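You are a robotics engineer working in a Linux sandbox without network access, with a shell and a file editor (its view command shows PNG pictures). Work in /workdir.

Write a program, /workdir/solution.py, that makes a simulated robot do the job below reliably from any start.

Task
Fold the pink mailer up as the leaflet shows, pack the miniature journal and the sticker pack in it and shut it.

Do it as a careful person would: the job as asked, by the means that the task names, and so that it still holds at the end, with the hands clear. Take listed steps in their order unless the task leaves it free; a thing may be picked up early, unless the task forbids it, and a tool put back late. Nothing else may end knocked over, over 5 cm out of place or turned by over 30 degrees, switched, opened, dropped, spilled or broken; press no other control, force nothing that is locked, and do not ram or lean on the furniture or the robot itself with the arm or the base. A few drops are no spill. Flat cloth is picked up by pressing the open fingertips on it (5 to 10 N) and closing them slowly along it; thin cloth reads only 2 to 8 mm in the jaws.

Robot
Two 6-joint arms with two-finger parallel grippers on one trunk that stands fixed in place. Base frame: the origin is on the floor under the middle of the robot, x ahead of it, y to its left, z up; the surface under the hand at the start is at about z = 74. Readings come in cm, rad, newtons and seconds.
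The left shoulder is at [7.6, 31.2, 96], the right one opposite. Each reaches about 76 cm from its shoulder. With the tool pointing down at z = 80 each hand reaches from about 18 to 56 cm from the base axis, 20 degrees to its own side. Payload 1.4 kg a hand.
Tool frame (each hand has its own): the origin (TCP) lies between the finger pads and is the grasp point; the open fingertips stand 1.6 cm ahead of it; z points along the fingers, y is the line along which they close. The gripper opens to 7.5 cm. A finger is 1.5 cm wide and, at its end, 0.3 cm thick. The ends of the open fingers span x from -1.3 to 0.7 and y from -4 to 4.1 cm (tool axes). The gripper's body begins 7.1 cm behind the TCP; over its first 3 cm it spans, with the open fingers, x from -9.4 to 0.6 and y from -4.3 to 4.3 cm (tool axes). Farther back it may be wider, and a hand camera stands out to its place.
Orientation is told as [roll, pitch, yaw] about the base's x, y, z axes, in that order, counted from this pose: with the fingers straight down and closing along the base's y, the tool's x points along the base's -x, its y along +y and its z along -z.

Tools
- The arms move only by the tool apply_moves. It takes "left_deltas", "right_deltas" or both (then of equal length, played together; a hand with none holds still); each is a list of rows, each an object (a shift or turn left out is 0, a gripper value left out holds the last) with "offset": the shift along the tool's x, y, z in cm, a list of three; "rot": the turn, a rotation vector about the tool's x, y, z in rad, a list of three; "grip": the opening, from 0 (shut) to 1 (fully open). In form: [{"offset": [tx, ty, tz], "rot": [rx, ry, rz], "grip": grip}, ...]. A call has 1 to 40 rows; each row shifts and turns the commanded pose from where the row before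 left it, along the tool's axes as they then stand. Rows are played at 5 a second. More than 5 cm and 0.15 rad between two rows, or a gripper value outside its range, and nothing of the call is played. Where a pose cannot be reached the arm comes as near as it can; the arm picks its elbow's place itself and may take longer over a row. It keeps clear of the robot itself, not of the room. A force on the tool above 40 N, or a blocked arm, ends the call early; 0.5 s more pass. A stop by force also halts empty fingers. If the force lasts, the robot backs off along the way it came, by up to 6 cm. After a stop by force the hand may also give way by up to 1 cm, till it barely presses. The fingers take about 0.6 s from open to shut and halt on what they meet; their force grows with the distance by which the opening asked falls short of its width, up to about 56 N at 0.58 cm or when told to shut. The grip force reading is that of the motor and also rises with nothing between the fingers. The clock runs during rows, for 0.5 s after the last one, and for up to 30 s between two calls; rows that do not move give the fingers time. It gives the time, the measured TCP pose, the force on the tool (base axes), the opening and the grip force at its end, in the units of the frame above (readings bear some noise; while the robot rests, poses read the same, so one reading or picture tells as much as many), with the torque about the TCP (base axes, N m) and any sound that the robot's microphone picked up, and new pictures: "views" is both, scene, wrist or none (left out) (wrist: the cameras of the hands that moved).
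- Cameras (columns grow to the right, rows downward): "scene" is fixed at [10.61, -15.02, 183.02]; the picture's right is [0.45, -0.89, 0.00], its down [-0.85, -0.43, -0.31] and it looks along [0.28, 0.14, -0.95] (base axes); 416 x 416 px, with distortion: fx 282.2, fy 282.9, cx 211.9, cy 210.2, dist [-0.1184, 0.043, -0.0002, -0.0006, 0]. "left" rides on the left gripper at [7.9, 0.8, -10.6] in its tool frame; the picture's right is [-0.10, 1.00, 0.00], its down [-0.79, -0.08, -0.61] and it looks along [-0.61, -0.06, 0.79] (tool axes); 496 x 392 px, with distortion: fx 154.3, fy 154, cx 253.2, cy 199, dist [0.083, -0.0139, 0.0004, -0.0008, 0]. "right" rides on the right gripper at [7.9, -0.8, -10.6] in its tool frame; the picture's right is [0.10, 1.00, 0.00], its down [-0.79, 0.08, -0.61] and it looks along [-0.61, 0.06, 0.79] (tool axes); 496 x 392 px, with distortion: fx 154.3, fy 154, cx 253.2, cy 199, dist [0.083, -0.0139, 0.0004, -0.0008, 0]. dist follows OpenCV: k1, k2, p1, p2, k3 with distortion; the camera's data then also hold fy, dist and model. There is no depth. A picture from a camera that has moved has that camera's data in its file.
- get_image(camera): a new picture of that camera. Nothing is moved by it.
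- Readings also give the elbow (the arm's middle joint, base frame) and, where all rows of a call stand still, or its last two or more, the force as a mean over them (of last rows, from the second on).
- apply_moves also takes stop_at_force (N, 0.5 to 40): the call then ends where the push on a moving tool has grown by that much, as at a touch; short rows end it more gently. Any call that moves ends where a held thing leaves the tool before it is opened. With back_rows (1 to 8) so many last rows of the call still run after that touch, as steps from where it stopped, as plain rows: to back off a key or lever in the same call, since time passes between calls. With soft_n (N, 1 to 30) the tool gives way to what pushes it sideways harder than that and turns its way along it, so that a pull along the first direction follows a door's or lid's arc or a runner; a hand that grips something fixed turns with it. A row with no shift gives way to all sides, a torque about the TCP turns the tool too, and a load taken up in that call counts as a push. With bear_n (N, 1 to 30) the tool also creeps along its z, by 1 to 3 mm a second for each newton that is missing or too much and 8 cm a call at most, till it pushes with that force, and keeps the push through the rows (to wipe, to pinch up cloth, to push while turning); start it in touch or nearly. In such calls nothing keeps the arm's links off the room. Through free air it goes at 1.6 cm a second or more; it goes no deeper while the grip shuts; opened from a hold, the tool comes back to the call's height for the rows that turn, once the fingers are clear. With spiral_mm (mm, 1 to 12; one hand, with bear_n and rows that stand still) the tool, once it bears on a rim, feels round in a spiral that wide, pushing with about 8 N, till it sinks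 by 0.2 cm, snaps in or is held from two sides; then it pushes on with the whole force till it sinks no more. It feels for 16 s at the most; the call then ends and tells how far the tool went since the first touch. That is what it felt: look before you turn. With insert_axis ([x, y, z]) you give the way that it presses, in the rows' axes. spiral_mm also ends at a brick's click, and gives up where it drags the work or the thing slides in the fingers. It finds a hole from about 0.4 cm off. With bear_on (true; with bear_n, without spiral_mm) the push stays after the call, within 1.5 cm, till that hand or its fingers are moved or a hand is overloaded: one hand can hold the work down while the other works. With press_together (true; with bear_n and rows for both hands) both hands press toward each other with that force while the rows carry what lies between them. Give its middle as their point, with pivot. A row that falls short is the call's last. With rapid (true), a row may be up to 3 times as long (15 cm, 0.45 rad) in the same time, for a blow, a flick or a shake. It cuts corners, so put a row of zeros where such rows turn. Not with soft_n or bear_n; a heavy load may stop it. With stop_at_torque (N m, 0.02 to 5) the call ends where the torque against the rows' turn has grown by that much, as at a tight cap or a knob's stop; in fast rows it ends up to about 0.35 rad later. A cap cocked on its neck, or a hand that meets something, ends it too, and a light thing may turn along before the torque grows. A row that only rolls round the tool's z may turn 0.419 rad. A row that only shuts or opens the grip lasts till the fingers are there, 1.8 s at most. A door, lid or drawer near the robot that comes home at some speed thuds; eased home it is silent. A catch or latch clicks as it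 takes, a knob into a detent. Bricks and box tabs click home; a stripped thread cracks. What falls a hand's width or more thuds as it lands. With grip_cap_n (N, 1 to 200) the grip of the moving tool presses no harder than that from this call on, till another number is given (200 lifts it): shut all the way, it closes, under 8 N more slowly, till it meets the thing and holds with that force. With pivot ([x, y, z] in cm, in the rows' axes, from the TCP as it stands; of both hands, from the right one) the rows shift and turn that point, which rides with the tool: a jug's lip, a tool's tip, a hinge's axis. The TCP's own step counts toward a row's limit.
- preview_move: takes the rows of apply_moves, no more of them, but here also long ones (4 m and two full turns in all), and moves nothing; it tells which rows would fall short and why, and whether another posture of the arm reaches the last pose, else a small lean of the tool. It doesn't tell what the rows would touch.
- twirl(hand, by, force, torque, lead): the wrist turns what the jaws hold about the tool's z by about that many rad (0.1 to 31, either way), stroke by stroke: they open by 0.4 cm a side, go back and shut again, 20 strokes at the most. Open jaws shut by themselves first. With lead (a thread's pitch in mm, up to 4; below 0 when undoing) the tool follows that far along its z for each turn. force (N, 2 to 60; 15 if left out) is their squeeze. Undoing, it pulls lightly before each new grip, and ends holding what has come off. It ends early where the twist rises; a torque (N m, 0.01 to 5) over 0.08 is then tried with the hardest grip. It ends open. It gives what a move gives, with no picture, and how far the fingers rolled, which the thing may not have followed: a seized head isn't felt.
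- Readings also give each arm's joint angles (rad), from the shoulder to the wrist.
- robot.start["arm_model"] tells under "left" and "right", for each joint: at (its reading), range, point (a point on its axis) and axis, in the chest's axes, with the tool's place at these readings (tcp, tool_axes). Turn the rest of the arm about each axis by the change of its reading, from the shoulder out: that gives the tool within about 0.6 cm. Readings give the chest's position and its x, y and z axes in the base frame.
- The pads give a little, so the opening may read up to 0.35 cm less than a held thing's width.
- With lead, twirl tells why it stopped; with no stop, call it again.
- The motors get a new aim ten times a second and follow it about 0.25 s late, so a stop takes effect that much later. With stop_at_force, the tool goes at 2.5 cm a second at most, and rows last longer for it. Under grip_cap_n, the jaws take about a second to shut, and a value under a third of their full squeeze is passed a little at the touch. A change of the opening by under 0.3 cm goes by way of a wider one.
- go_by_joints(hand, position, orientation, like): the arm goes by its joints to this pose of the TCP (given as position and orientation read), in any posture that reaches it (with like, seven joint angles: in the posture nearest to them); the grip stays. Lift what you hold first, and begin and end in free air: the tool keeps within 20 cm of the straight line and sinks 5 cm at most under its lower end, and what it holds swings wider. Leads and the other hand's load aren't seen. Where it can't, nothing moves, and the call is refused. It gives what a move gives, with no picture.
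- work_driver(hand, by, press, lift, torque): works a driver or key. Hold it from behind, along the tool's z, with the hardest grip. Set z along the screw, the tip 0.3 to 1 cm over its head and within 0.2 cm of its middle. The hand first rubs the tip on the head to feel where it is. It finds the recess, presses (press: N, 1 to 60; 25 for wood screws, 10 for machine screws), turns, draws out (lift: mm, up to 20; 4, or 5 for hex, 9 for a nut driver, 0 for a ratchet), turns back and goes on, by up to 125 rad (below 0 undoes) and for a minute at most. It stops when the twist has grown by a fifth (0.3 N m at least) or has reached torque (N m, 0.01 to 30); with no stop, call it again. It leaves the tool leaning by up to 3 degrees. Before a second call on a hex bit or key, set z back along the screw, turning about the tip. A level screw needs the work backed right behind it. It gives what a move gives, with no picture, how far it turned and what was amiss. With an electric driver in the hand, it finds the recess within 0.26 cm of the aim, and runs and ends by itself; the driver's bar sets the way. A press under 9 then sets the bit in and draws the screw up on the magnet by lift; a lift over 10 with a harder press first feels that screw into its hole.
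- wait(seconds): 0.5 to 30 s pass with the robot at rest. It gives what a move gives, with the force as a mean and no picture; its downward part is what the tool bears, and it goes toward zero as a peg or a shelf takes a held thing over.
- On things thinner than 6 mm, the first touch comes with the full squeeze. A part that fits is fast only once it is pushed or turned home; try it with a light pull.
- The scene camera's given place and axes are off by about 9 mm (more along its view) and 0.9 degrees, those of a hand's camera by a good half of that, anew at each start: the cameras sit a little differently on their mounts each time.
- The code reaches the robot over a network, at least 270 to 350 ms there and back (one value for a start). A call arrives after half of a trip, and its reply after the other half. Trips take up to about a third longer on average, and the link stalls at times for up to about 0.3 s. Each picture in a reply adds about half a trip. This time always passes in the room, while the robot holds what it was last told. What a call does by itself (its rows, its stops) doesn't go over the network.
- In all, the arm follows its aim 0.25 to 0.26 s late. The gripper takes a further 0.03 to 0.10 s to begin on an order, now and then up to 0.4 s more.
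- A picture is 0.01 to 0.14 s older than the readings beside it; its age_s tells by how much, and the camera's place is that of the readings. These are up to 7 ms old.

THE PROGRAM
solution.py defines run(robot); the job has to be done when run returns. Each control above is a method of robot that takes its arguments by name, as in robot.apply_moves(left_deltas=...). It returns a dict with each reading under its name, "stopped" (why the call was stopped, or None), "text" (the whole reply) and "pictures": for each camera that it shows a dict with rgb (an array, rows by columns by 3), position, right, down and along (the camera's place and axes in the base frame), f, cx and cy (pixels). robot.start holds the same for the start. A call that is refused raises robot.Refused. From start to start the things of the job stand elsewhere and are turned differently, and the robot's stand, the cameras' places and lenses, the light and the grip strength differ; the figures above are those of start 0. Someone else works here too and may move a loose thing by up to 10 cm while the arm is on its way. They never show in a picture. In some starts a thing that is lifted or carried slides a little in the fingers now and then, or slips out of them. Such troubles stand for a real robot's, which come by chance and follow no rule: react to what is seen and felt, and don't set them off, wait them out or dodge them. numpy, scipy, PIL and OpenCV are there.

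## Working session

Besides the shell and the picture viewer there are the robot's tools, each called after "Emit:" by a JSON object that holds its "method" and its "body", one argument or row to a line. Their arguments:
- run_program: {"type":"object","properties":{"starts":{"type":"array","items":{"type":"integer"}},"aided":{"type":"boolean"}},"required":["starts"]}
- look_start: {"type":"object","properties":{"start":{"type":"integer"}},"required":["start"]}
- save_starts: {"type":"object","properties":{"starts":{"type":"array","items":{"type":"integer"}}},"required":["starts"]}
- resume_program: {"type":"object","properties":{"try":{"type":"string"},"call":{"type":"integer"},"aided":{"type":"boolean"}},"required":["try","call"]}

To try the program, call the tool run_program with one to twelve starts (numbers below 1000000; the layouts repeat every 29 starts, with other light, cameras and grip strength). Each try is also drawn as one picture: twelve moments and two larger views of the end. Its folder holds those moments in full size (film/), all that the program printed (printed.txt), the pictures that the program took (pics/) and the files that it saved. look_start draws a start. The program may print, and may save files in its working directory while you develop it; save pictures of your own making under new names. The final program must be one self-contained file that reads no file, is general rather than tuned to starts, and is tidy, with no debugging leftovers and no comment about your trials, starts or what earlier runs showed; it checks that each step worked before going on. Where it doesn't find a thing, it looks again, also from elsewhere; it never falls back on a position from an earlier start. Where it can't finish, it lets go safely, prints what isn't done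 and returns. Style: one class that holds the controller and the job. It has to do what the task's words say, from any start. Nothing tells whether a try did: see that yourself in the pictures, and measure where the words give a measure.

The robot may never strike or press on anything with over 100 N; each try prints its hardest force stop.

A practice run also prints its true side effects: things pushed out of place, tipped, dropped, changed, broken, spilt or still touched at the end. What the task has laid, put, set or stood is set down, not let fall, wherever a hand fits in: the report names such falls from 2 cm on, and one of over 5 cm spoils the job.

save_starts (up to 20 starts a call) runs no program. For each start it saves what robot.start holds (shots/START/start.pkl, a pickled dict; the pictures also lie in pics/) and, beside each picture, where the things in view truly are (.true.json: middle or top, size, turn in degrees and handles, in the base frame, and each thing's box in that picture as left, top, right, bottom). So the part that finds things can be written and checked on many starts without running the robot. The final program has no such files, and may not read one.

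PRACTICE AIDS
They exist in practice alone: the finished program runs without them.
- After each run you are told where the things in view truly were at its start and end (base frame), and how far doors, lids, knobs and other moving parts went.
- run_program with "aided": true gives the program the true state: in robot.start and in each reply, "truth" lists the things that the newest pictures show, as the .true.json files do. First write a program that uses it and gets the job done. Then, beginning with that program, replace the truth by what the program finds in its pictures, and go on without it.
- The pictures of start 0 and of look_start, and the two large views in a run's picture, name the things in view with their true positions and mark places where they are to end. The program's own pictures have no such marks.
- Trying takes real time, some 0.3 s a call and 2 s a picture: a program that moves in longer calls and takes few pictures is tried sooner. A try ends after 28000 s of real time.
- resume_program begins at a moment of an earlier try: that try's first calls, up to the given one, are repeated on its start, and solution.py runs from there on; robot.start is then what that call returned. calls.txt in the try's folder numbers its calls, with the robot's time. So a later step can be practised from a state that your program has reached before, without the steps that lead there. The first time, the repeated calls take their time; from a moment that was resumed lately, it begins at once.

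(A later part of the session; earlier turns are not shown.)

View /workdir/view/a.png

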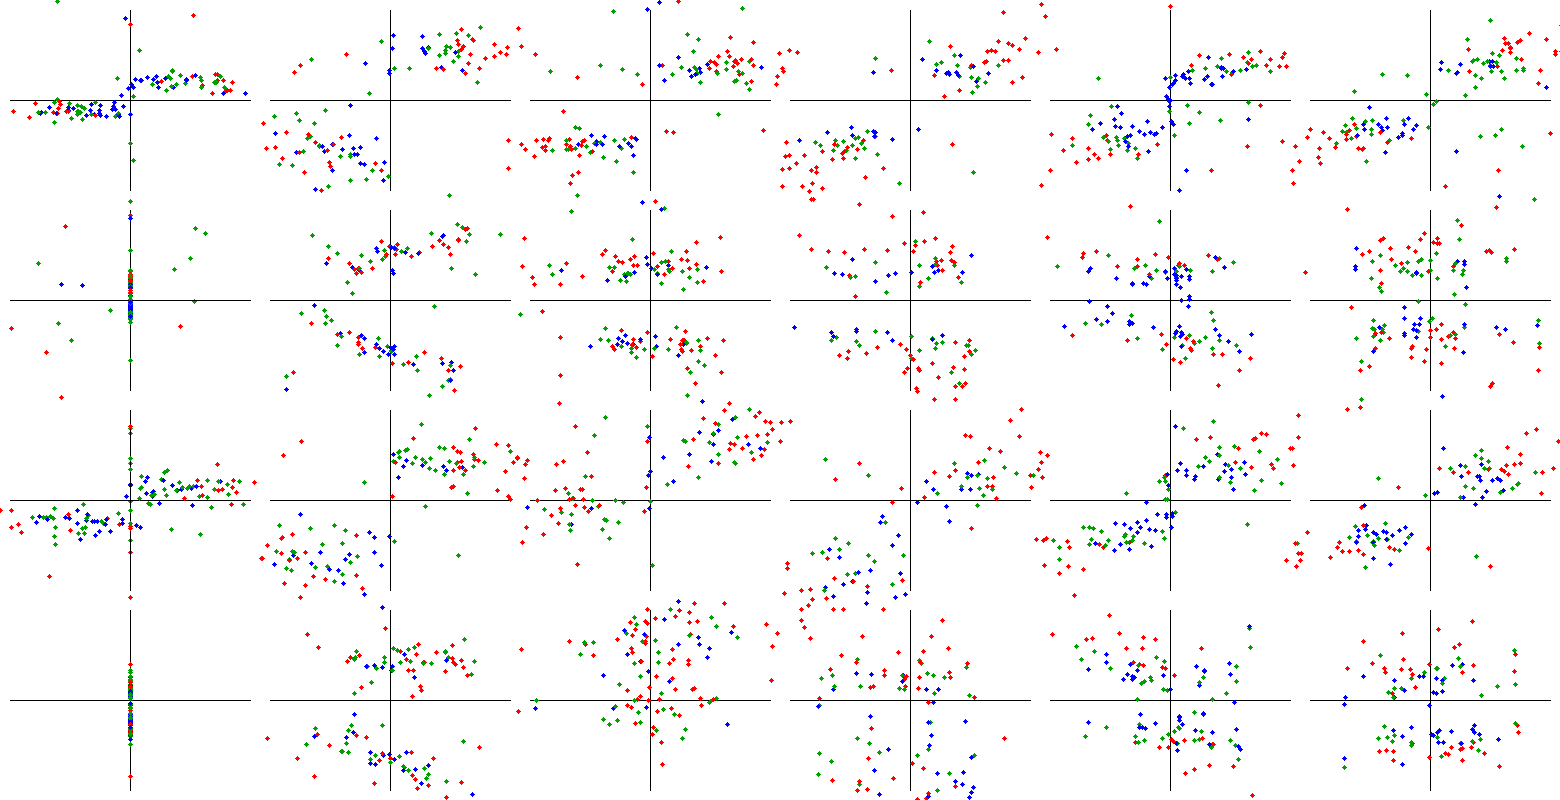

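```bash
cd /workdir; ls; ls dev runs; cat dev/core.py
```

```text
dev
pics
runs
shots
solution.py
start0
view
dev:
L
V
__pycache__
an1.py
an2.py
cal1.pkl
cal1.py
cal2.py
cal3.py
core.py
dbg.py
ex.py
fing.py
fing2.py
geom.py
lib0.py
mont.py
mosaic.pkl
mosaic.py
rebuild.py
showmos.py
summ.py

runs:
002_start1
004_start14
005_start14
005_start28
005_start44
006_start14
007_start1
008_start1
009_start1
010_start1
011_start12
"""Folds the pink roll-end mailer, packs the journal and the sticker pack, and shuts it.

Lengths are in cm. The mailer's frame has its origin on the table under the middle of the
floor panel, x towards its right wall, y towards its lid and z up. A hand's pose is the
pair (place of the shut fingertips, rotation of the tool).
"""
import cv2
import numpy as np
from scipy.optimize import least_squares
from scipy.spatial.transform import Rotation

HANDS = ("left", "right")
JOINTS = [0, 1, 3, 4, 5, 6]
TIP = np.array([0.1, 0.0, 1.6])
FULL_OPENING = 7.5
FINGER_OUTLINE = np.array([[0.65, 0.165, 1.6], [0.69, 0.627, -1.07], [0.76, 2.24, -5.0]]) - TIP
JOINT_DRAG = np.array([0.003, 0.022, 0.016, 0.017, 0.017, 0.018])
CARD = 0.17

# An arm's error terms: joint zeros, sag, play, and a small twist at each joint and at the tool.
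ARM_PRIOR = np.r_[[0] * 6, 0, 0, 0, 0.008, 0.015, 0, -0.002, -0.001, -0.001, -0.002, -0.003, -0.004, [0] * 42]
ARM_SPREAD = np.r_[0.012, 0.015, 0.015, 0.04, 0.04, 0.04, 0, 0.002, 0.002, 0.008, 0.008, 0, [0.0015] * 3, [0.0025] * 3,
                   ([0.1] * 3 + [0.004] * 3) * 6, [0.25] * 3, [0.01] * 3]
ARM = {"left": slice(0, 60), "right": slice(60, 120)}
BOX, FOLDS, SLACK = slice(120, 126), slice(126, 142), slice(142, 148)


def blank_panels():
    """The die-cut: each panel's parent, hinge point, hinge axis and outline when flat."""
    def both(half):
        return half + [(-x, y) for x, y in half[::-1]]

    def mirrored(points, sx, sy=1):
        return [(sx * x, sy * y) for x, y in points][::sx * sy]

    ear = [(9.48, 6.2), (14.65, 6.2), (15.03, 6.6), (15.03, 10.05), (12.6, 11.4), (9.48, 11.62)]
    outer = [(9.82, -5.95), (15.72, -6.03), (15.72, 6.03), (9.82, 5.95)]
    top = [(15.72, -5.62), (16.4, -5.62), (16.4, 5.62), (15.72, 5.62)]
    inner = [(16.4, -5.6), (22.15, -5.33), (22.15, -4.2), (22.45, -4.0), (22.45, -2.2), (22.15, -2.0),
             (22.15, 2.0), (22.45, 2.2), (22.45, 4.0), (22.15, 4.2), (22.15, 5.33), (16.4, 5.6)]
    wing = [(8.7, 12.1), (9.6, 12.2), (10.5, 12.65), (11.5, 13.55), (12.6, 15.0), (13.8, 16.95), (13.8, 20.95),
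            (8.7, 22.7)]
    panels = {
        "floor": (None, (0, 0), (1, 0), both([(9.82, -5.9), (9.82, 5.9)])),
        "front": ("floor", (0, -5.9), (-1, 0),
                  both([(0.45, -10.8), (0.9, -11.15), (1.12, -11.8), (9.48, -11.8), (9.48, -5.9)])),
        "back": ("floor", (0, 5.9), (1, 0), both([(9.48, 5.9), (9.48, 11.8)])),
        "lid": ("back", (0, 11.8), (1, 0), both([(8.7, 11.8), (8.7, 23.25)])),
        "tuck": ("lid", (0, 23.25), (1, 0), both([(8.33, 23.25), (8.33, 27.0), (8.0, 27.95), (7.35, 28.55), (6.4, 28.8)])),
    }
    for side, s in (("left", -1), ("right", 1)):
        panels[side + " front ear"] = ("front", (s * 9.48, 0), (0, -s), mirrored(ear, s, -1))
        panels[side + " back ear"] = ("back", (s * 9.48, 0), (0, -s), mirrored(ear, s))
        panels[side + " outer"] = ("floor", (s * 9.82, 0), (0, -s), mirrored(outer, s))
        panels[side + " top"] = (side + " outer", (s * 15.72, 0), (0, -s), mirrored(top, s))
        panels[side + " inner"] = (side + " top", (s * 16.4, 0), (0, -s), mirrored(inner, s))
        panels[side + " wing"] = ("lid", (s * 8.7, 0), (0, -s), mirrored(wing, s))
    return {name: (parent, np.array([*point, 0.1]), np.array([*axis, 0.0]), np.array(outline))
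            for name, (parent, point, axis, outline) in panels.items()}


PANELS = blank_panels()
NAMES = list(PANELS)


def turn(vector):
    return cv2.Rodrigues(np.asarray(vector, float))[0]


def turn_of(matrix):
    return Rotation.from_matrix(matrix).as_rotvec()


def unit(v):
    v = np.asarray(v, float)
    return v / (np.linalg.norm(v, axis=-1, keepdims=True) + 1e-12)


def tool_axes(fingers, camera_side):
    """The tool's rotation with its fingers along one direction and its camera towards another."""
    z = unit(fingers)
    y = unit(np.cross(z, camera_side))
    return np.column_stack([np.cross(y, z), y, z])


def project(picture, camera, points):
    """Pixels of points for a camera pose (place, rotation), and which of them are in the picture."""
    local = (points - camera[0]) @ camera[1]
    depth = np.maximum(local[..., 2], 0.3)
    x, y = local[..., 0] / depth, local[..., 1] / depth
    seen = (local[..., 2] > 1) & (x * x + y * y < 3.6)
    r2 = np.minimum(x * x + y * y, 3.6)
    k1, k2, p1, p2, k3 = picture.get("dist", np.zeros(5))
    radial = 1 + r2 * (k1 + r2 * (k2 + r2 * k3))
    u = picture["f"] * (x * radial + 2 * p1 * x * y + p2 * (r2 + 2 * x * x)) + picture["cx"]
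    v = picture.get("fy", picture["f"]) * (y * radial + p1 * (r2 + 2 * y * y) + 2 * p2 * x * y) + picture["cy"]
    rows, columns = picture["rgb"].shape[:2]
    return np.stack([u, v], -1), seen & (u > 3) & (v > 3) & (u < columns - 4) & (v < rows - 4)


def sample(image, pixels):
    grid = np.atleast_3d(pixels.reshape(-1, pixels.shape[-2], 2)).astype(np.float32)
    values = cv2.remap(np.asarray(image, np.float32), grid, None, cv2.INTER_LINEAR, borderMode=cv2.BORDER_REPLICATE)
    return values.reshape(pixels.shape[:-1] + image.shape[2:])


def chroma(rgb):
    logs = np.log(np.asarray(rgb, np.float32) + 4)
    return np.stack([logs[..., 0] - logs[..., 1], logs[..., 2] - logs[..., 1]], -1)


class Trouble(Exception):
    """A step that did not work."""


class Core:
    def __init__(self, robot):
        self.robot = robot
        self.now = robot.start
        self.chain = {hand: self.read_chain(hand) for hand in HANDS}
        self.state = np.r_[ARM_PRIOR, ARM_PRIOR, 42, 0, 74, 0, 0, -np.pi / 2, np.zeros(22)]
        self.cov = np.diag(np.r_[ARM_SPREAD, ARM_SPREAD, 3, 3, 0.5, 0.002, 0.002, 0.2, np.zeros(22)] ** 2)
        self.aim = {hand: self.joints(hand) for hand in HANDS}
        self.sent = {hand: self.forward(hand, self.aim[hand])[:2] for hand in HANDS}
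        self.heading = {hand: np.zeros(6) for hand in HANDS}
        self.trim = {hand: np.zeros(6) for hand in HANDS}
        self.opening = {hand: FULL_OPENING for hand in HANDS}
        self.pink = {camera: np.array([0.33, 0.09]) for camera in (*HANDS, "scene")}
        self.mount = {hand: self.given_mount(hand) for hand in HANDS}
        self.sounds = []
        self.build_blank()

    # ---------------------------------------------------------------- arm model

    def read_chain(self, hand):
        model, chest = self.robot.start["arm_model"][hand], np.array(self.now["chest position"])
        axes = Rotation.from_matrix(np.array(model["tool_axes"]).T).as_matrix()
        return dict(at=np.array(model["at"])[JOINTS], range=np.array(model["range"])[JOINTS],
                    point=np.array(model["point"])[JOINTS] + chest, axis=unit(np.array(model["axis"])[JOINTS]),
                    tip=np.array(model["tcp"]) + chest + axes @ TIP, axes=axes)

    def forward(self, hand, q, twists=None):
        """Fingertip place, tool rotation, Jacobian and link frames at joint angles q."""
        chain = self.chain[hand]
        R, t, frames = np.eye(3), np.zeros(3), []
        for i, point in enumerate([*chain["point"], chain["tip"]]):
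            step = turn(chain["axis"][i] * (q[i] - chain["at"][i])) if i < 6 else np.eye(3)
            frames.append((R @ point + t, R))
            if twists is not None:
                step, t = turn(twists[i, 3:]) @ step, t + R @ twists[i, :3]
            t, R = t + R @ (point - step @ point), R @ step
        tip = R @ chain["tip"] + t
        axes = np.array([frame[1] @ axis for frame, axis in zip(frames, chain["axis"])])
        levers = tip - np.array([frame[0] for frame in frames[:6]])
        return tip, R @ chain["axes"], np.vstack([np.cross(axes, levers).T, axes.T]), frames

    def gravity(self, hand, q):
        """The torque (N m) that the links' weight puts on each joint."""
        tip, R, jacobian, frames = self.forward(hand, q)
        at = np.array([frame[0] for frame in frames[:6]])
        masses = np.array([0, 1.47, 0.98, 0.47, 0.4, 0.6])
        middles = np.array([at[0], (at[1] + at[2]) / 2, (at[2] + at[3]) / 2, 0.3 * at[3] + 0.7 * at[4], at[5],
                            tip + R @ [-4.5, 0, -11.6]])
        moments = np.cumsum((masses[:, None] * middles)[::-1], 0)[::-1] - np.cumsum(masses[::-1])[::-1, None] * at
        return (np.cross(moments, [0, 0, -0.0981]) * jacobian[3:].T).sum(1)

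    def true_forward(self, hand, q, terms=None, heading=None):
        """As forward, but where the hand truly is when the motors read q."""
        terms = self.state[ARM[hand]] if terms is None else terms
        heading = self.heading[hand] if heading is None else heading
        bent = q + terms[:6] + terms[6:12] * self.gravity(hand, q) + terms[12:18] * heading
        return self.forward(hand, bent, terms[18:].reshape(7, 6))

    def solve(self, hand, pose, q, twists=None):
        q = np.array(q, float)
        for _ in range(40):
            tip, R, jacobian, _ = self.forward(hand, q, twists)
            miss = np.r_[pose[0] - tip, 20 * turn_of(pose[1] @ R.T)]
            if np.abs(miss).max() < 0.003:
                return q
            jacobian[3:] *= 20
            step = np.linalg.solve(jacobian.T @ jacobian + 0.02 * np.eye(6), jacobian.T @ miss)
            q += step / max(1, np.abs(step).max() / 0.4)
        return None

    def inverse(self, hand, pose, q=None):
        """Motor angles that truly bring the hand to a pose, or None where it is out of reach."""
        terms, limits = self.state[ARM[hand]], self.chain[hand]["range"]
        q = self.solve(hand, pose, self.aim[hand] if q is None else q, terms[18:].reshape(7, 6))
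        if q is None:
            return None
        q = q - terms[:6] - terms[6:12] * self.gravity(hand, q)
        return q if np.all((q > limits[:, 0] + 0.06) & (q < limits[:, 1] - 0.06)) else None

    def read_pose(self, hand):
        R = Rotation.from_euler("xyz", self.now[hand + "_orientation"]).as_matrix() @ np.diag([-1.0, 1, -1])
        return np.array(self.now[hand + "_position"]) + R @ TIP, R

    def joints(self, hand):
        return np.array(self.now[hand + "_joint angles"])[JOINTS]

    def where(self, hand):
        return self.true_forward(hand, self.joints(hand))[:2]

    def aimed(self, hand):
        return self.true_forward(hand, self.aim[hand], heading=np.zeros(6))[:2]

    def width(self, hand):
        return self.now[hand + "_width"]

    # ---------------------------------------------------------------- motion

    def play(self, tracks, look=False, **options):
        """Plays rows of (motor angles, opening) for one or both hands, leading each joint by its friction."""
        count = max(map(len, tracks.values()))
        for first in range(0, count, 40):
            rows = {}
            for hand, track in tracks.items():
                rows[hand + "_deltas"] = [self.row(hand, *track[min(i, len(track) - 1)])
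                                          for i in range(first, min(first + 40, count))]
            views = "wrist" if look and first + 40 >= count else "none"
            self.now = self.robot.apply_moves(**rows, views=views, **options)
            self.after_move(tracks)

    def after_move(self, tracks):
        if self.now["stopped"]:
            raise Trouble("a move was stopped: " + str(self.now["stopped"]))

    def row(self, hand, q, opening):
        self.heading[hand] = np.clip(self.heading[hand] + (q - self.aim[hand]) / 0.005, -1, 1)
        self.trim[hand] *= np.exp(-np.abs(q - self.aim[hand]) / 0.05)
        lead = (JOINT_DRAG - self.state[ARM[hand]][12:18]) * self.heading[hand] + self.trim[hand]
        (tip0, R0), (tip1, R1) = self.sent[hand], self.forward(hand, q + lead)[:2]
        self.aim[hand], self.sent[hand], self.opening[hand] = q, (tip1, R1), opening
        return dict(offset=(R0.T @ (tip1 - R1 @ TIP - tip0) + TIP).tolist(), rot=turn_of(R0.T @ R1).tolist(),
                    grip=float(np.clip(opening / FULL_OPENING, 0, 1)))

    def line_track(self, hand, stops, step):
        """Rows that lead the fingertips in straight lines through stops of (place, rotation[, opening])."""
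        (tip, R), q, opening, track = self.aimed(hand), self.aim[hand], self.opening[hand], []
        for stop in stops:
            shift, twist = stop[0] - tip, turn_of(R.T @ stop[1])
            wider = stop[2] - opening if len(stop) > 2 else 0
            count = int(max(1, np.ceil(np.linalg.norm(shift) / step), np.ceil(np.linalg.norm(twist) / 0.075)))
            for i in range(1, count + 1):
                q = self.inverse(hand, (tip + shift * i / count, R @ turn(twist * i / count)), q)
                if q is None:
                    raise Trouble(f"the {hand} hand cannot reach {np.round(stop[0], 1)}")
                track.append((q, opening + wider * i / count))
            tip, R, opening = stop[0], stop[1], opening + wider
        return track

    def joint_track(self, hand, stop):
        goal = self.inverse(hand, stop)
        if goal is None:
            goal = self.inverse(hand, stop, [0.5, 0.6, 1.6, 0.6, 1.57, 0])
        if goal is None:
            raise Trouble(f"the {hand} hand cannot reach {np.round(stop[0], 1)}")
        start, opening = self.aim[hand], stop[2] if len(stop) > 2 else self.opening[hand]
        rates = [self.forward(hand, start + (goal - start) * u)[2] @ (goal - start) for u in np.linspace(0, 1, 5)]
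        need = max(max(np.linalg.norm(rate[:3]) / 3.0, np.linalg.norm(rate[3:]) / 0.1) for rate in rates)
        shares = np.cumsum([0.4] + [1] * int(np.ceil(need)) + [0.5, 0.2])
        return [(start + (goal - start) * share, opening) for share in shares / shares[-1]]

    def move(self, hand, *stops, step=1.0, **options):
        self.play({hand: self.line_track(hand, stops, step)}, **options)

    def move_both(self, stops, step=1.0, **options):
        self.play({hand: self.line_track(hand, own, step) for hand, own in stops.items()}, **options)

    def swing(self, stops, **options):
        self.play({hand: self.joint_track(hand, stop) for hand, stop in stops.items()}, **options)

    def grip(self, hand, opening, **options):
        self.play({hand: [(self.aim[hand], opening)] * 2}, **options)

    def settle(self, *hands, tolerance=0.15):
        """Takes out what the joints' friction has left of a move."""
        for _ in range(4):
            late = {}
            for hand in hands:
                miss = self.aim[hand] - self.state[ARM[hand]][12:18] * self.heading[hand] - self.joints(hand)
                if np.linalg.norm(self.aimed(hand)[0] - self.where(hand)[0]) > tolerance:
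                    back = (miss * self.heading[hand] < 0.9 * np.abs(miss)) & (np.abs(miss) > 0.004)
                    self.heading[hand] = np.where(back, np.sign(miss), self.heading[hand])
                    self.trim[hand] = np.where(back, 0, np.clip(self.trim[hand] + miss, -0.025, 0.025))
                    late[hand] = [(self.aim[hand], self.opening[hand])]
            if not late:
                return
            self.play(late)

    # ---------------------------------------------------------------- mailer model

    def build_blank(self):
        """Points along the panels' edges, and a map that tells the panel at each spot of the blank."""
        self.panel_map = np.full((920, 1000), -1, np.int8)
        points, tangents, owners = [], [], []
        for index, (_, _, _, outline) in enumerate(PANELS.values()):
            cv2.fillPoly(self.panel_map, [np.round((outline + [25, 15]) * 20).astype(np.int32)], index)
            for a, b in zip(outline, np.roll(outline, -1, 0)):
                count = int(np.linalg.norm(b - a) / 0.55)
                for i in range(count):
                    points.append([*(a + (b - a) * (i + 0.5) / count), 0.1])
                    tangents.append([*unit(b - a), 0])
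                    owners.append(index)
        self.edge_points, self.edge_tangents, self.edge_owners = map(np.array, (points, tangents, owners))
        self.hangs_on = np.eye(len(NAMES), dtype=bool)
        for index, (parent, *_) in enumerate(PANELS.values()):
            if parent:
                self.hangs_on[index] |= self.hangs_on[NAMES.index(parent)]

    def box_pose(self, state=None):
        box = (self.state if state is None else state)[BOX]
        return box[:3].copy(), turn([box[3], box[4], 0]) @ turn([0, 0, box[5]])

    def panel_poses(self, state=None):
        state = self.state if state is None else state
        poses = [self.box_pose(state)]
        for (parent, point, axis, _), angle in zip(list(PANELS.values())[1:], state[FOLDS]):
            (t, R), fold = poses[NAMES.index(parent)], turn(axis * angle)
            poses.append((t + R @ (point - fold @ point), R @ fold))
        return np.array([pose[0] for pose in poses]), np.array([pose[1] for pose in poses])

    def at(self, place, R, *opening):
        """A hand's stop, given in the mailer's frame, in the base frame."""
        origin, axes = self.box_pose()
        return (origin + axes @ np.asarray(place, float), axes @ R, *opening)

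    def in_box(self, pose):
        origin, axes = self.box_pose()
        return axes.T @ (pose[0] - origin), axes.T @ pose[1]

    def fold(self, name):
        return np.degrees(self.state[FOLDS][NAMES.index(name) - 1])

    def expect(self, name, degrees, spread):
        self.doubt(FOLDS.start + NAMES.index(name) - 1, np.radians(spread), np.radians(degrees))

    def doubt(self, index, spread, value=None):
        """Forgets what was known of one term of the state."""
        self.cov[index, :] = self.cov[:, index] = 0
        self.cov[index, index] = spread ** 2
        if value is not None:
            self.state[index] = value

    def may_have_slid(self, distance):
        for index, spread in ((0, distance), (1, distance), (5, distance / 12)):
            self.cov[BOX.start + index, BOX.start + index] += spread ** 2

    def first_hit(self, poses, eye, rays):
        """The panel that each ray meets first (-1 for none), and at what multiple of the ray."""
        nearest, panel = np.full(len(rays), np.inf), np.full(len(rays), -1)
        for index, (t, R) in enumerate(zip(*poses)):
            start, along = (eye - t) @ R - [0, 0, 0.1], rays @ R
            reach = -start[2] / np.where(np.abs(along[:, 2]) < 1e-9, 1e-9, along[:, 2])
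            cell = np.clip((start[:2] + reach[:, None] * along[:, :2] + [25, 15]) * 20 + 0.5, 0, [999, 919]).astype(int)
            hit = (self.panel_map[cell[:, 1], cell[:, 0]] == index) & (reach > 0) & (reach < nearest)
            nearest[hit], panel[hit] = reach[hit], index
        return panel, nearest

    # ---------------------------------------------------------------- cameras

    def given_mount(self, hand):
        picture, (tip, R) = self.now["pictures"][hand], self.read_pose(hand)
        place, axes = self.given_camera(picture)
        return R.T @ (place - tip), R.T @ axes

    @staticmethod
    def given_camera(picture):
        axes = np.column_stack([picture["right"], picture["down"], picture["along"]])
        return np.array(picture["position"]), Rotation.from_matrix(axes).as_matrix()

    def snap(self, hand):
        """A picture from a hand's camera, with the arm's posture."""
        picture = dict(self.robot.get_image(camera=hand)["pictures"][hand])
        picture.update(hand=hand, q=self.joints(hand), heading=self.heading[hand].copy(), width=self.width(hand))
        return picture

    def camera(self, picture, state=None):
        state, hand = self.state if state is None else state, picture["hand"]
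        tip, R, _, _ = self.true_forward(hand, picture["q"], state[ARM[hand]], picture["heading"])
        tip, R = tip + state[SLACK][:3], turn(state[SLACK][3:]) @ R
        return tip + R @ self.mount[hand][0], R @ self.mount[hand][1]

    def pinkness(self, rgb, camera):
        off = (chroma(rgb) - self.pink[camera]) / [0.2, 0.24]
        return np.clip(1.5 - 1.25 * np.linalg.norm(off, axis=-1), 0, 1)

    @staticmethod
    def edge_normals(picture, camera, points, tangents, outward):
        pixels, seen = project(picture, camera, points)
        along = project(picture, camera, points + 0.02 * tangents)[0] - pixels
        out = project(picture, camera, points + 0.02 * outward)[0] - pixels
        normals = unit(along[:, ::-1] * [1, -1])
        return pixels, normals * np.sign((normals * out).sum(1))[:, None], seen

    def finger_edges(self, width):
        points, tangents, outward = [], [], []
        for side in (1, -1):
            for a, b in zip(FINGER_OUTLINE, FINGER_OUTLINE[1:]):
                for share in np.linspace(0.12, 0.88, 10):
                    points.append((a + (b - a) * share + [0, width / 2, 0]) * [1, side, 1])
                    tangents.append(unit(b - a) * [1, side, 1])
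                    outward.append([0, side, 0])
        if width < 0.1:
            points, tangents, outward = points + [FINGER_OUTLINE[0] * [1, 0, 1]] * 3, tangents + [[0, 1, 0]] * 3, outward + [[0, 0, 1]] * 3
        return np.array(points), np.array(tangents), np.array(outward)

    def fit_mount(self, hand, pictures):
        """Places a hand's camera by where its pictures show the fingers."""
        place, axes = self.mount[hand]
        edges = [self.finger_edges(picture["width"]) for picture in pictures]
        reds = [np.log(cv2.GaussianBlur(picture["rgb"][..., 0].astype(np.float32), (0, 0), 0.7) + 10) for picture in pictures]
        shifts = np.mgrid[-1:1.01:0.125, -1.5:1.51:0.125, -3:3.01:0.25].reshape(3, -1).T @ axes.T
        score = 0
        for picture, red, edge in zip(pictures, reds, edges):
            normals = self.edge_normals(picture, (place, axes), *edge)[1]
            pixels = project(picture, (place, axes), edge[0] - shifts[:, None])[0]
            score += np.minimum(sample(red, pixels + 1.5 * normals) - sample(red, pixels - 1.5 * normals), 0.7).sum(1)
        x = np.r_[shifts[np.argmax(score)], 0, 0, 0]

        def mounted(x):
            return turn(0.006 * x[3:]) @ (place + x[:3]), turn(0.006 * x[3:]) @ axes

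        def misses(x):
            return np.concatenate([((project(picture, mounted(x), points)[0] - found) * normals).sum(1)
                                   for picture, points, found, normals in matches] + [x[3:]])

        for _ in range(3):
            matches, offsets = [], np.arange(-3, 3.1, 0.5)
            for picture, edge in zip(pictures, edges):
                pixels, normals, _ = self.edge_normals(picture, mounted(x), *edge)
                profile = sample(picture["rgb"][..., 0], pixels[:, None] + offsets[:, None] * normals[:, None])
                rise = np.maximum(np.diff(profile, axis=1), 0) ** 2
                found = pixels + normals * (rise @ (offsets[:-1] + 0.25) / (rise.sum(1) + 1e-6))[:, None]
                clear = profile[:, -1] - profile[:, 0] > 15
                matches.append((picture, edge[0][clear], found[clear], normals[clear]))
            x = least_squares(misses, x, loss="cauchy", f_scale=0.4).x
        self.mount[hand] = mounted(x)
        return np.median(np.abs(misses(x)))

    # ---------------------------------------------------------------- tracking the mailer

    def edge_geometry(self, state, eye):
        """The edge points as the outline of card of some thickness, with their tangents and outward directions."""
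        poses = self.panel_poses(state)
        t, R = poses[0][self.edge_owners], poses[1][self.edge_owners]
        points = np.einsum("nij,nj->ni", R, self.edge_points) + t
        tangents = np.einsum("nij,nj->ni", R, self.edge_tangents)
        outward = unit(np.cross(tangents, points - eye))
        outward *= np.sign((outward * np.cross(tangents, R[:, :, 2])).sum(1))[:, None]
        points += outward * np.abs((outward * R[:, :, 2]).sum(1))[:, None] * CARD / 2
        return poses, points, tangents, outward

    def match_edges(self, picture, state, reach):
        """Finds, within reach pixels of where the model puts it, the outline of the card."""
        camera = self.camera(picture, state)
        poses, points, tangents, outward = self.edge_geometry(state, camera[0])
        pixels, normals, seen = self.edge_normals(picture, camera, points, tangents, outward)
        rays = points - camera[0]
        pixel = np.linalg.norm(rays, axis=1, keepdims=True) / picture["f"]
        for gap in (1.0, 3.5):
            seen &= self.first_hit(poses, camera[0], rays + gap * pixel * outward)[0] < 0
        seen &= self.first_hit(poses, camera[0], rays - (CARD / 2 + 2 * pixel) * outward)[0] >= 0
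        index = np.flatnonzero(seen)
        if len(index) == 0:
            return index, pixels[index], normals[index], index
        offsets = np.arange(-reach - 3, reach + 3.01, 0.5)
        colours = sample(picture["rgb"], pixels[index, None] + offsets[:, None] * normals[index, None])
        pink = self.pinkness(colours, picture["hand"])
        drop = (pink[:, :-12] + pink[:, 2:-10] + pink[:, 4:-8] - pink[:, 8:-4] - pink[:, 10:-2] - pink[:, 12:]) / 3
        best, each = np.argmax(drop - 0.25 * np.abs(offsets[6:-6]) / reach, 1), np.arange(len(index))
        window = colours[each[:, None], best[:, None] + np.arange(13)]
        inside, outside = window[:, :2].mean(1), window[:, -2:].mean(1)
        hidden = (np.abs(chroma(outside)).max(1) < 0.22) & (outside[:, 0] < 0.55 * inside[:, 0])
        contrast = inside - outside * ((inside * outside).sum(1) / ((outside ** 2).sum(1) + 1))[:, None]
        share = ((window - outside[:, None]) * contrast[:, None]).sum(2) / (((inside - outside) * contrast).sum(1)[:, None] + 1e-3)
        found = pixels[index] + normals[index] * (offsets[best] + 0.5 * np.clip(share, -0.2, 1.2).sum(1) - 0.25)[:, None]
        good = (drop[each, best] > 0.45) & ~hidden
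        return index[good], found[good], normals[index][good], index

    def edge_jacobian(self, picture, state, index, normals):
        """Pixels of the edge points, and how they move along their normals with each term of the state."""
        hand, camera = picture["hand"], self.camera(picture, state)
        poses, points, _, _ = self.edge_geometry(state, camera[0])
        points = points[index]
        pixels = project(picture, camera, points)[0]
        pull = np.column_stack([((project(picture, camera, points + 0.01 * axis)[0] - pixels) * normals).sum(1) * 100
                                for axis in np.eye(3)])
        H = np.zeros((len(index), len(state)))
        H[:, BOX] = np.hstack([pull, np.cross(points - poses[0][0], pull)])
        for k, (_, point, axis, _) in enumerate(PANELS.values()):
            if k:
                swing = np.cross(poses[1][k] @ axis, points - poses[0][k] - poses[1][k] @ point)
                H[:, FOLDS.start + k - 1] = (swing * pull).sum(1) * self.hangs_on[self.edge_owners[index], k]
        tip, _, jacobian, frames = self.true_forward(hand, picture["q"], state[ARM[hand]], picture["heading"])
        H[:, SLACK] = -np.hstack([pull, np.cross(points - tip, pull)])
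        twists = [np.block([[R, np.cross(R.T, tip - point).T], [np.zeros((3, 3)), R]]) for point, R in frames]
        H[:, ARM[hand]] = H[:, SLACK] @ np.hstack([jacobian, jacobian * self.gravity(hand, picture["q"]),
                                                   jacobian * picture["heading"], *twists])
        return pixels, H

    def track(self, picture, reaches=(12, 7, 4, 3), need=0.4):
        """Refines arms, mailer and folds by one picture; tells what share of the outline was where it should be."""
        for index, spread in zip(range(SLACK.start, SLACK.stop), [0.07] * 3 + [0.003] * 3):
            self.doubt(index, spread, 0)
        state, identity = self.state.copy(), np.eye(len(self.state))
        for reach in reaches:
            index, found, normals, sought = self.match_edges(picture, state, reach)
            if len(index) < 12:
                return 0.0
            for scale in (reach, reach / 2, reach / 4):
                pixels, H = self.edge_jacobian(picture, state, index, normals)
                miss = ((found - pixels) * normals).sum(1)
                weighted = H.T / (1 + (miss / scale) ** 2) / max(1.2, reach / 3) ** 2
                cov = np.linalg.solve(identity + self.cov @ weighted @ H, self.cov)
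                state = self.state + cov @ weighted @ (miss + H @ (state - self.state))
        share = np.sum(np.abs(miss) < 1.5) / len(sought)
        picture.update(state=state.copy(), found=found[np.abs(miss) < 1.5])
        if share > need:
            self.state, self.cov = state, (cov + cov.T) / 2
            self.state[SLACK] = 0
        return share
```

```bash
cd /workdir; cat dev/dbg.py; cat dev/ex.py; cat solution.py; cat dev/L dev/V
```

```text
"""Development wrapper: logs calls, pictures with model overlay, and checkpoints for resume."""
import os
os.environ['OMP_NUM_THREADS']='1';os.environ['OPENBLAS_NUM_THREADS']='1'
import pickle,time,traceback,numpy as np,cv2
np.set_printoptions(precision=2,suppress=True,linewidth=200)
SH={'front wall':'F','back wall':'B','lid':'lid','tuck flap':'tuck'}
for s in ('left','right'):
    for a,b in (('front ear','fe'),('back ear','be'),('outer wall','o'),('wall top','t'),('inner wall','i'),('lid wing','w')): SH[s+' '+a]=s[0].upper()+b
class Rob:
    def __init__(s,r):
        s.r=r;s.start=r.start;s.Refused=r.Refused;s.n=0;s.f=open('log.txt','w');s.truth={};s.calls=[];s.fresh={};s.note(r.start)
    def say(s,*a): print(f'[{s.n}]',*a,file=s.f,flush=True)
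    def note(s,r):
        if r.get('pictures'):
            s.fresh={t['name']:t for t in r.get('truth') or []}
        else: s.fresh={t['name']:t for t in r.get('truth') or []}
        s.truth.update(s.fresh)
    def __getattr__(s,name):
        def f(**k):
            r=getattr(s.r,name)(**k);s.n+=1;s.note(r)
            s.calls.append((name,k,{a:b for a,b in r.items() if a not in('pictures','text')}))
            for l in r['text'].split('\n'):
                if l and not l.startswith(('time','left_','right_','chest','left joints','right joints','pictures','taken')): s.say('TEXT',l[:250])
            return r
        return f
def wrap(M,Base):
    class Dbg(Base):
        def __init__(s,robot,ck=None):
            robot=Rob(robot);s.t0=time.time();os.makedirs('ov',exist_ok=True)
            if ck:
                d=pickle.load(open(ck,'rb'));robot.n=d.pop('_n');robot.start=d.pop('_start');now=robot.r.start
                Base.__init__(s,robot);s.__dict__.update(d)
                if 'left_position' in now: s.now=now
            else: Base.__init__(s,robot)
        def say(s,*a): s.robot.say(*a)
        def ck(s,name):
            d={k:v for k,v in s.__dict__.items() if k not in('robot','t0','panel_map','edge_points','edge_tangents','edge_owners')};d['_n']=s.robot.n;d['_start']=s.robot.start
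            pickle.dump(d,open(f'ck_{name}.pkl','wb'));s.say('CK',name,'t',s.now['time'],'real',round(time.time()-s.t0))
        def tr(s,label=''):
            T=s.robot.fresh;m=T.get('pink mailer')
            s.say(label,'TRUE',(m['centre'],m['yaw'],m['tilt']) if m else '',' '.join(f"{b}={T['pink mailer '+a]['now']:.0f}" for a,b in SH.items() if 'pink mailer '+a in T and abs(T['pink mailer '+a]['now'])>.9))
        def st(s,h,label=''):
            s.say(label,h[0],'at',s.in_box(s.where(h))[0],'err',s.in_box(s.where(h))[0]-s.in_box(s.aimed(h))[0],'F',(s.box_pose()[1].T@s.now[h+'_contact_force']).round(0),'w',s.width(h))
        def overlay(s,p,label='',state=None):
            im=cv2.resize(p['rgb'][...,::-1],None,fx=2,fy=2,interpolation=cv2.INTER_CUBIC);im=(255*(im/255)**.75).astype(np.uint8)
            if state is not None:
                cam=s.camera(p,state);poses,P,_,_=s.edge_geometry(state,cam[0]);uv,ok=M.project(p,cam,P)
                ok&=s.first_hit(poses,cam[0],P-cam[0])[1]>.97
                for u in uv[ok]: cv2.circle(im,tuple(int(a) for a in u*2+1),1,(255,255,0),-1)
                for u in p.get('found',[]): cv2.circle(im,tuple(int(a) for a in u*2+1),2,(0,255,0),-1)
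            if p['rgb'].shape[0]!=p['rgb'].shape[1]: im=cv2.rotate(im,cv2.ROTATE_180)
            cv2.imwrite(f"ov/{s.robot.n:04d}{p.get('hand','s')[0]}_{label}.jpg",im)
        def track(s,p,*a,**k):
            pre=(s.state.copy(),s.cov.copy(),dict(s.mount),dict(s.pink))
            r=Base.track(s,p,*a,**k);s.overlay(p,'trk',p.get('state',s.state))
            pickle.dump((p,pre),open(f"ov/{s.robot.n:04d}.pkl",'wb'))
            s.say('track',p['hand'][0],round(float(r),2),s.state[M.BOX][:3],np.degrees(s.state[M.BOX][3:]).round(1),'slack',p.get('state',s.state)[M.SLACK][:3]);return r
        def see(s,label,*cams):
            for c in cams or ('left','right'):
                p=s.snap(c) if c!='scene' else s.robot.get_image(camera=c)['pictures'][c];s.overlay(p,label)
            s.tr(label)
        def guard(s,f):
            try: f(s)
            except Exception: s.say(traceback.format_exc()[-900:])
            pickle.dump(s.robot.calls,open('calls.pkl','wb'));s.say('END t',s.now['time'],'real',round(time.time()-s.t0))
    return Dbg
import dbg,core
from core import *
D=dbg.wrap(core,Core); A=np.array; rad=np.radians
def lean(deg,toward):
    t=unit(toward); return A([t[0]*np.sin(rad(deg)),t[1]*np.sin(rad(deg)),-np.cos(rad(deg))])
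PARK={'left':(A([30,38,96.]),tool_axes([.2,0,-1],[-1,0,0])),'right':(A([30,-36,96.]),tool_axes([.2,0,-1],[-1,0,0]))}
def calib(s):
    m=s.robot.truth['pink mailer'];s.state[BOX]=[m['centre'][0]+.5,m['centre'][1]-.5,74,0,0,rad(m['yaw'])]
    s.swing(PARK); rng=np.random.default_rng(0)
    for h,sg in (('left',1),('right',-1)):
        c=s.at([0,5,0],np.eye(3))[0];k=0
        az=np.arctan2(c[1]-30*sg,c[0]-6);d=A([np.cos(az),np.sin(az),0])
        s.swing({h:(c-10*d+[0,0,7],tool_axes(lean(0,d),-d))});P=[]
        for w in (7.5,4,0): s.grip(h,w);P.append(s.snap(h))
        s.say('mount',s.fit_mount(h,P),s.mount[h][0]+TIP)
        s.track(P[-1],(30,20,12,7,4,3))
        while k<14:
            p=c+[rng.uniform(-14,8),rng.uniform(-6,22)*sg,rng.uniform(6,16)];az=np.arctan2(p[1]-30*sg,p[0]-6)
            R=turn([0,0,az])@turn([rng.uniform(-.7,.7),rng.uniform(-.9,.5),0])@turn([0,0,rng.uniform(-1.6,1.6)])@np.diag([-1.,1,-1])
            q=s.inverse(h,(p,R))
            if q is None or q[2]<.5: continue
            cam=p+R@s.mount[h][0];d=R@[-.3,0,.95];hit=cam+d*(74-cam[2])/d[2]
            if np.linalg.norm(hit-c)>13 or min(s.forward(h,s.aim[h]+(q-s.aim[h])*u)[0][2] for u in np.linspace(0,1,10))<78: continue
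            s.swing({h:(p,R)});s.track(s.snap(h),(30,20,12,7,4,3) if k<4 else (12,7,4,3));k+=1;s.st(h)
        s.swing({h:PARK[h]})
    s.cov[:120]=0;s.cov[:,:120]=0;s.tr();s.ck('cal')
import sys; sys.path.insert(0,'/workdir/dev')
from ex import *
import pickle
def exp(s):
    rng=np.random.default_rng(0);log=[]
    s.swing(PARK)
    for k in range(130):
        T={}
        for h,sg in (('left',1),('right',-1)):
            while True:
                if k%5==0:
                    p=A([rng.uniform(28,54),sg*rng.uniform(16,30),rng.uniform(79,88)])
                    if h=='right': p[0]=min(p[0],46)
                    R=turn([rng.uniform(-.7,.1)*sg,rng.uniform(-.9,.2),0])@turn([0,0,rng.uniform(-1,1)])@np.diag([-1.,1,-1])
                else:
                    p,R=s.aimed(h);p=p+rng.normal(size=3)*rng.choice([.5,1.5,3]);R=R@turn(rng.normal(size=3)*rng.choice([0,0,.1]))
                if p[2]<78.5 or p[1]*sg<15: continue
                try: T[h]=s.line_track(h,[(p,R,0)],2.5 if k%5==0 else [.3,1][k//5%2]);break
                except Trouble: pass
        n=max(map(len,T.values()));T={h:[(s.aim[h],0)]*(n-len(t))+t for h,t in T.items()}
        seq={h:[] for h in HANDS};row=s.row
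        def r2(h,q,o):
            r=row(h,q,o);seq[h].append(s.solve(h,s.sent[h],q));return r
        s.row=r2;a0=dict(s.aim);s.play(T);del s.row
        e={h:dict(seq=A(seq[h]),q=s.solve(h,s.read_pose(h),s.joints(h)),aim=s.aim[h],d=s.aim[h]-a0[h],hd=s.heading[h].copy(),g=s.gravity(h,s.aim[h]),F=np.r_[s.now[h+'_contact_force'],s.now[h+'_torque']],J=s.forward(h,s.aim[h])[2],R=s.aimed(h)[1]) for h in HANDS}
        if k%4==0:
            s.now=s.robot.wait(seconds=1)
            for h in HANDS: e[h]['q2']=s.solve(h,s.read_pose(h),s.joints(h))
        log.append(e)
    pickle.dump(log,open('servo.pkl','wb'))
def run(robot): D(robot).guard(exp)
#!/usr/bin/env bash
R=$(ls -dt /workdir/runs/*|head -1); echo $R; cat $R/log.txt | grep -v "${1:-^$}" | cut -c1-220
#!/usr/bin/env bash
# V cols scale pattern...
R=$(ls -dt /workdir/runs/*|head -1); c=$1; s=$2; shift; shift; F=""
for p in "$@"; do F="$F $(ls $R/ov/$p*.jpg)"; done
python3 /workdir/dev/mont.py /workdir/view/a.png $c $s $F
```

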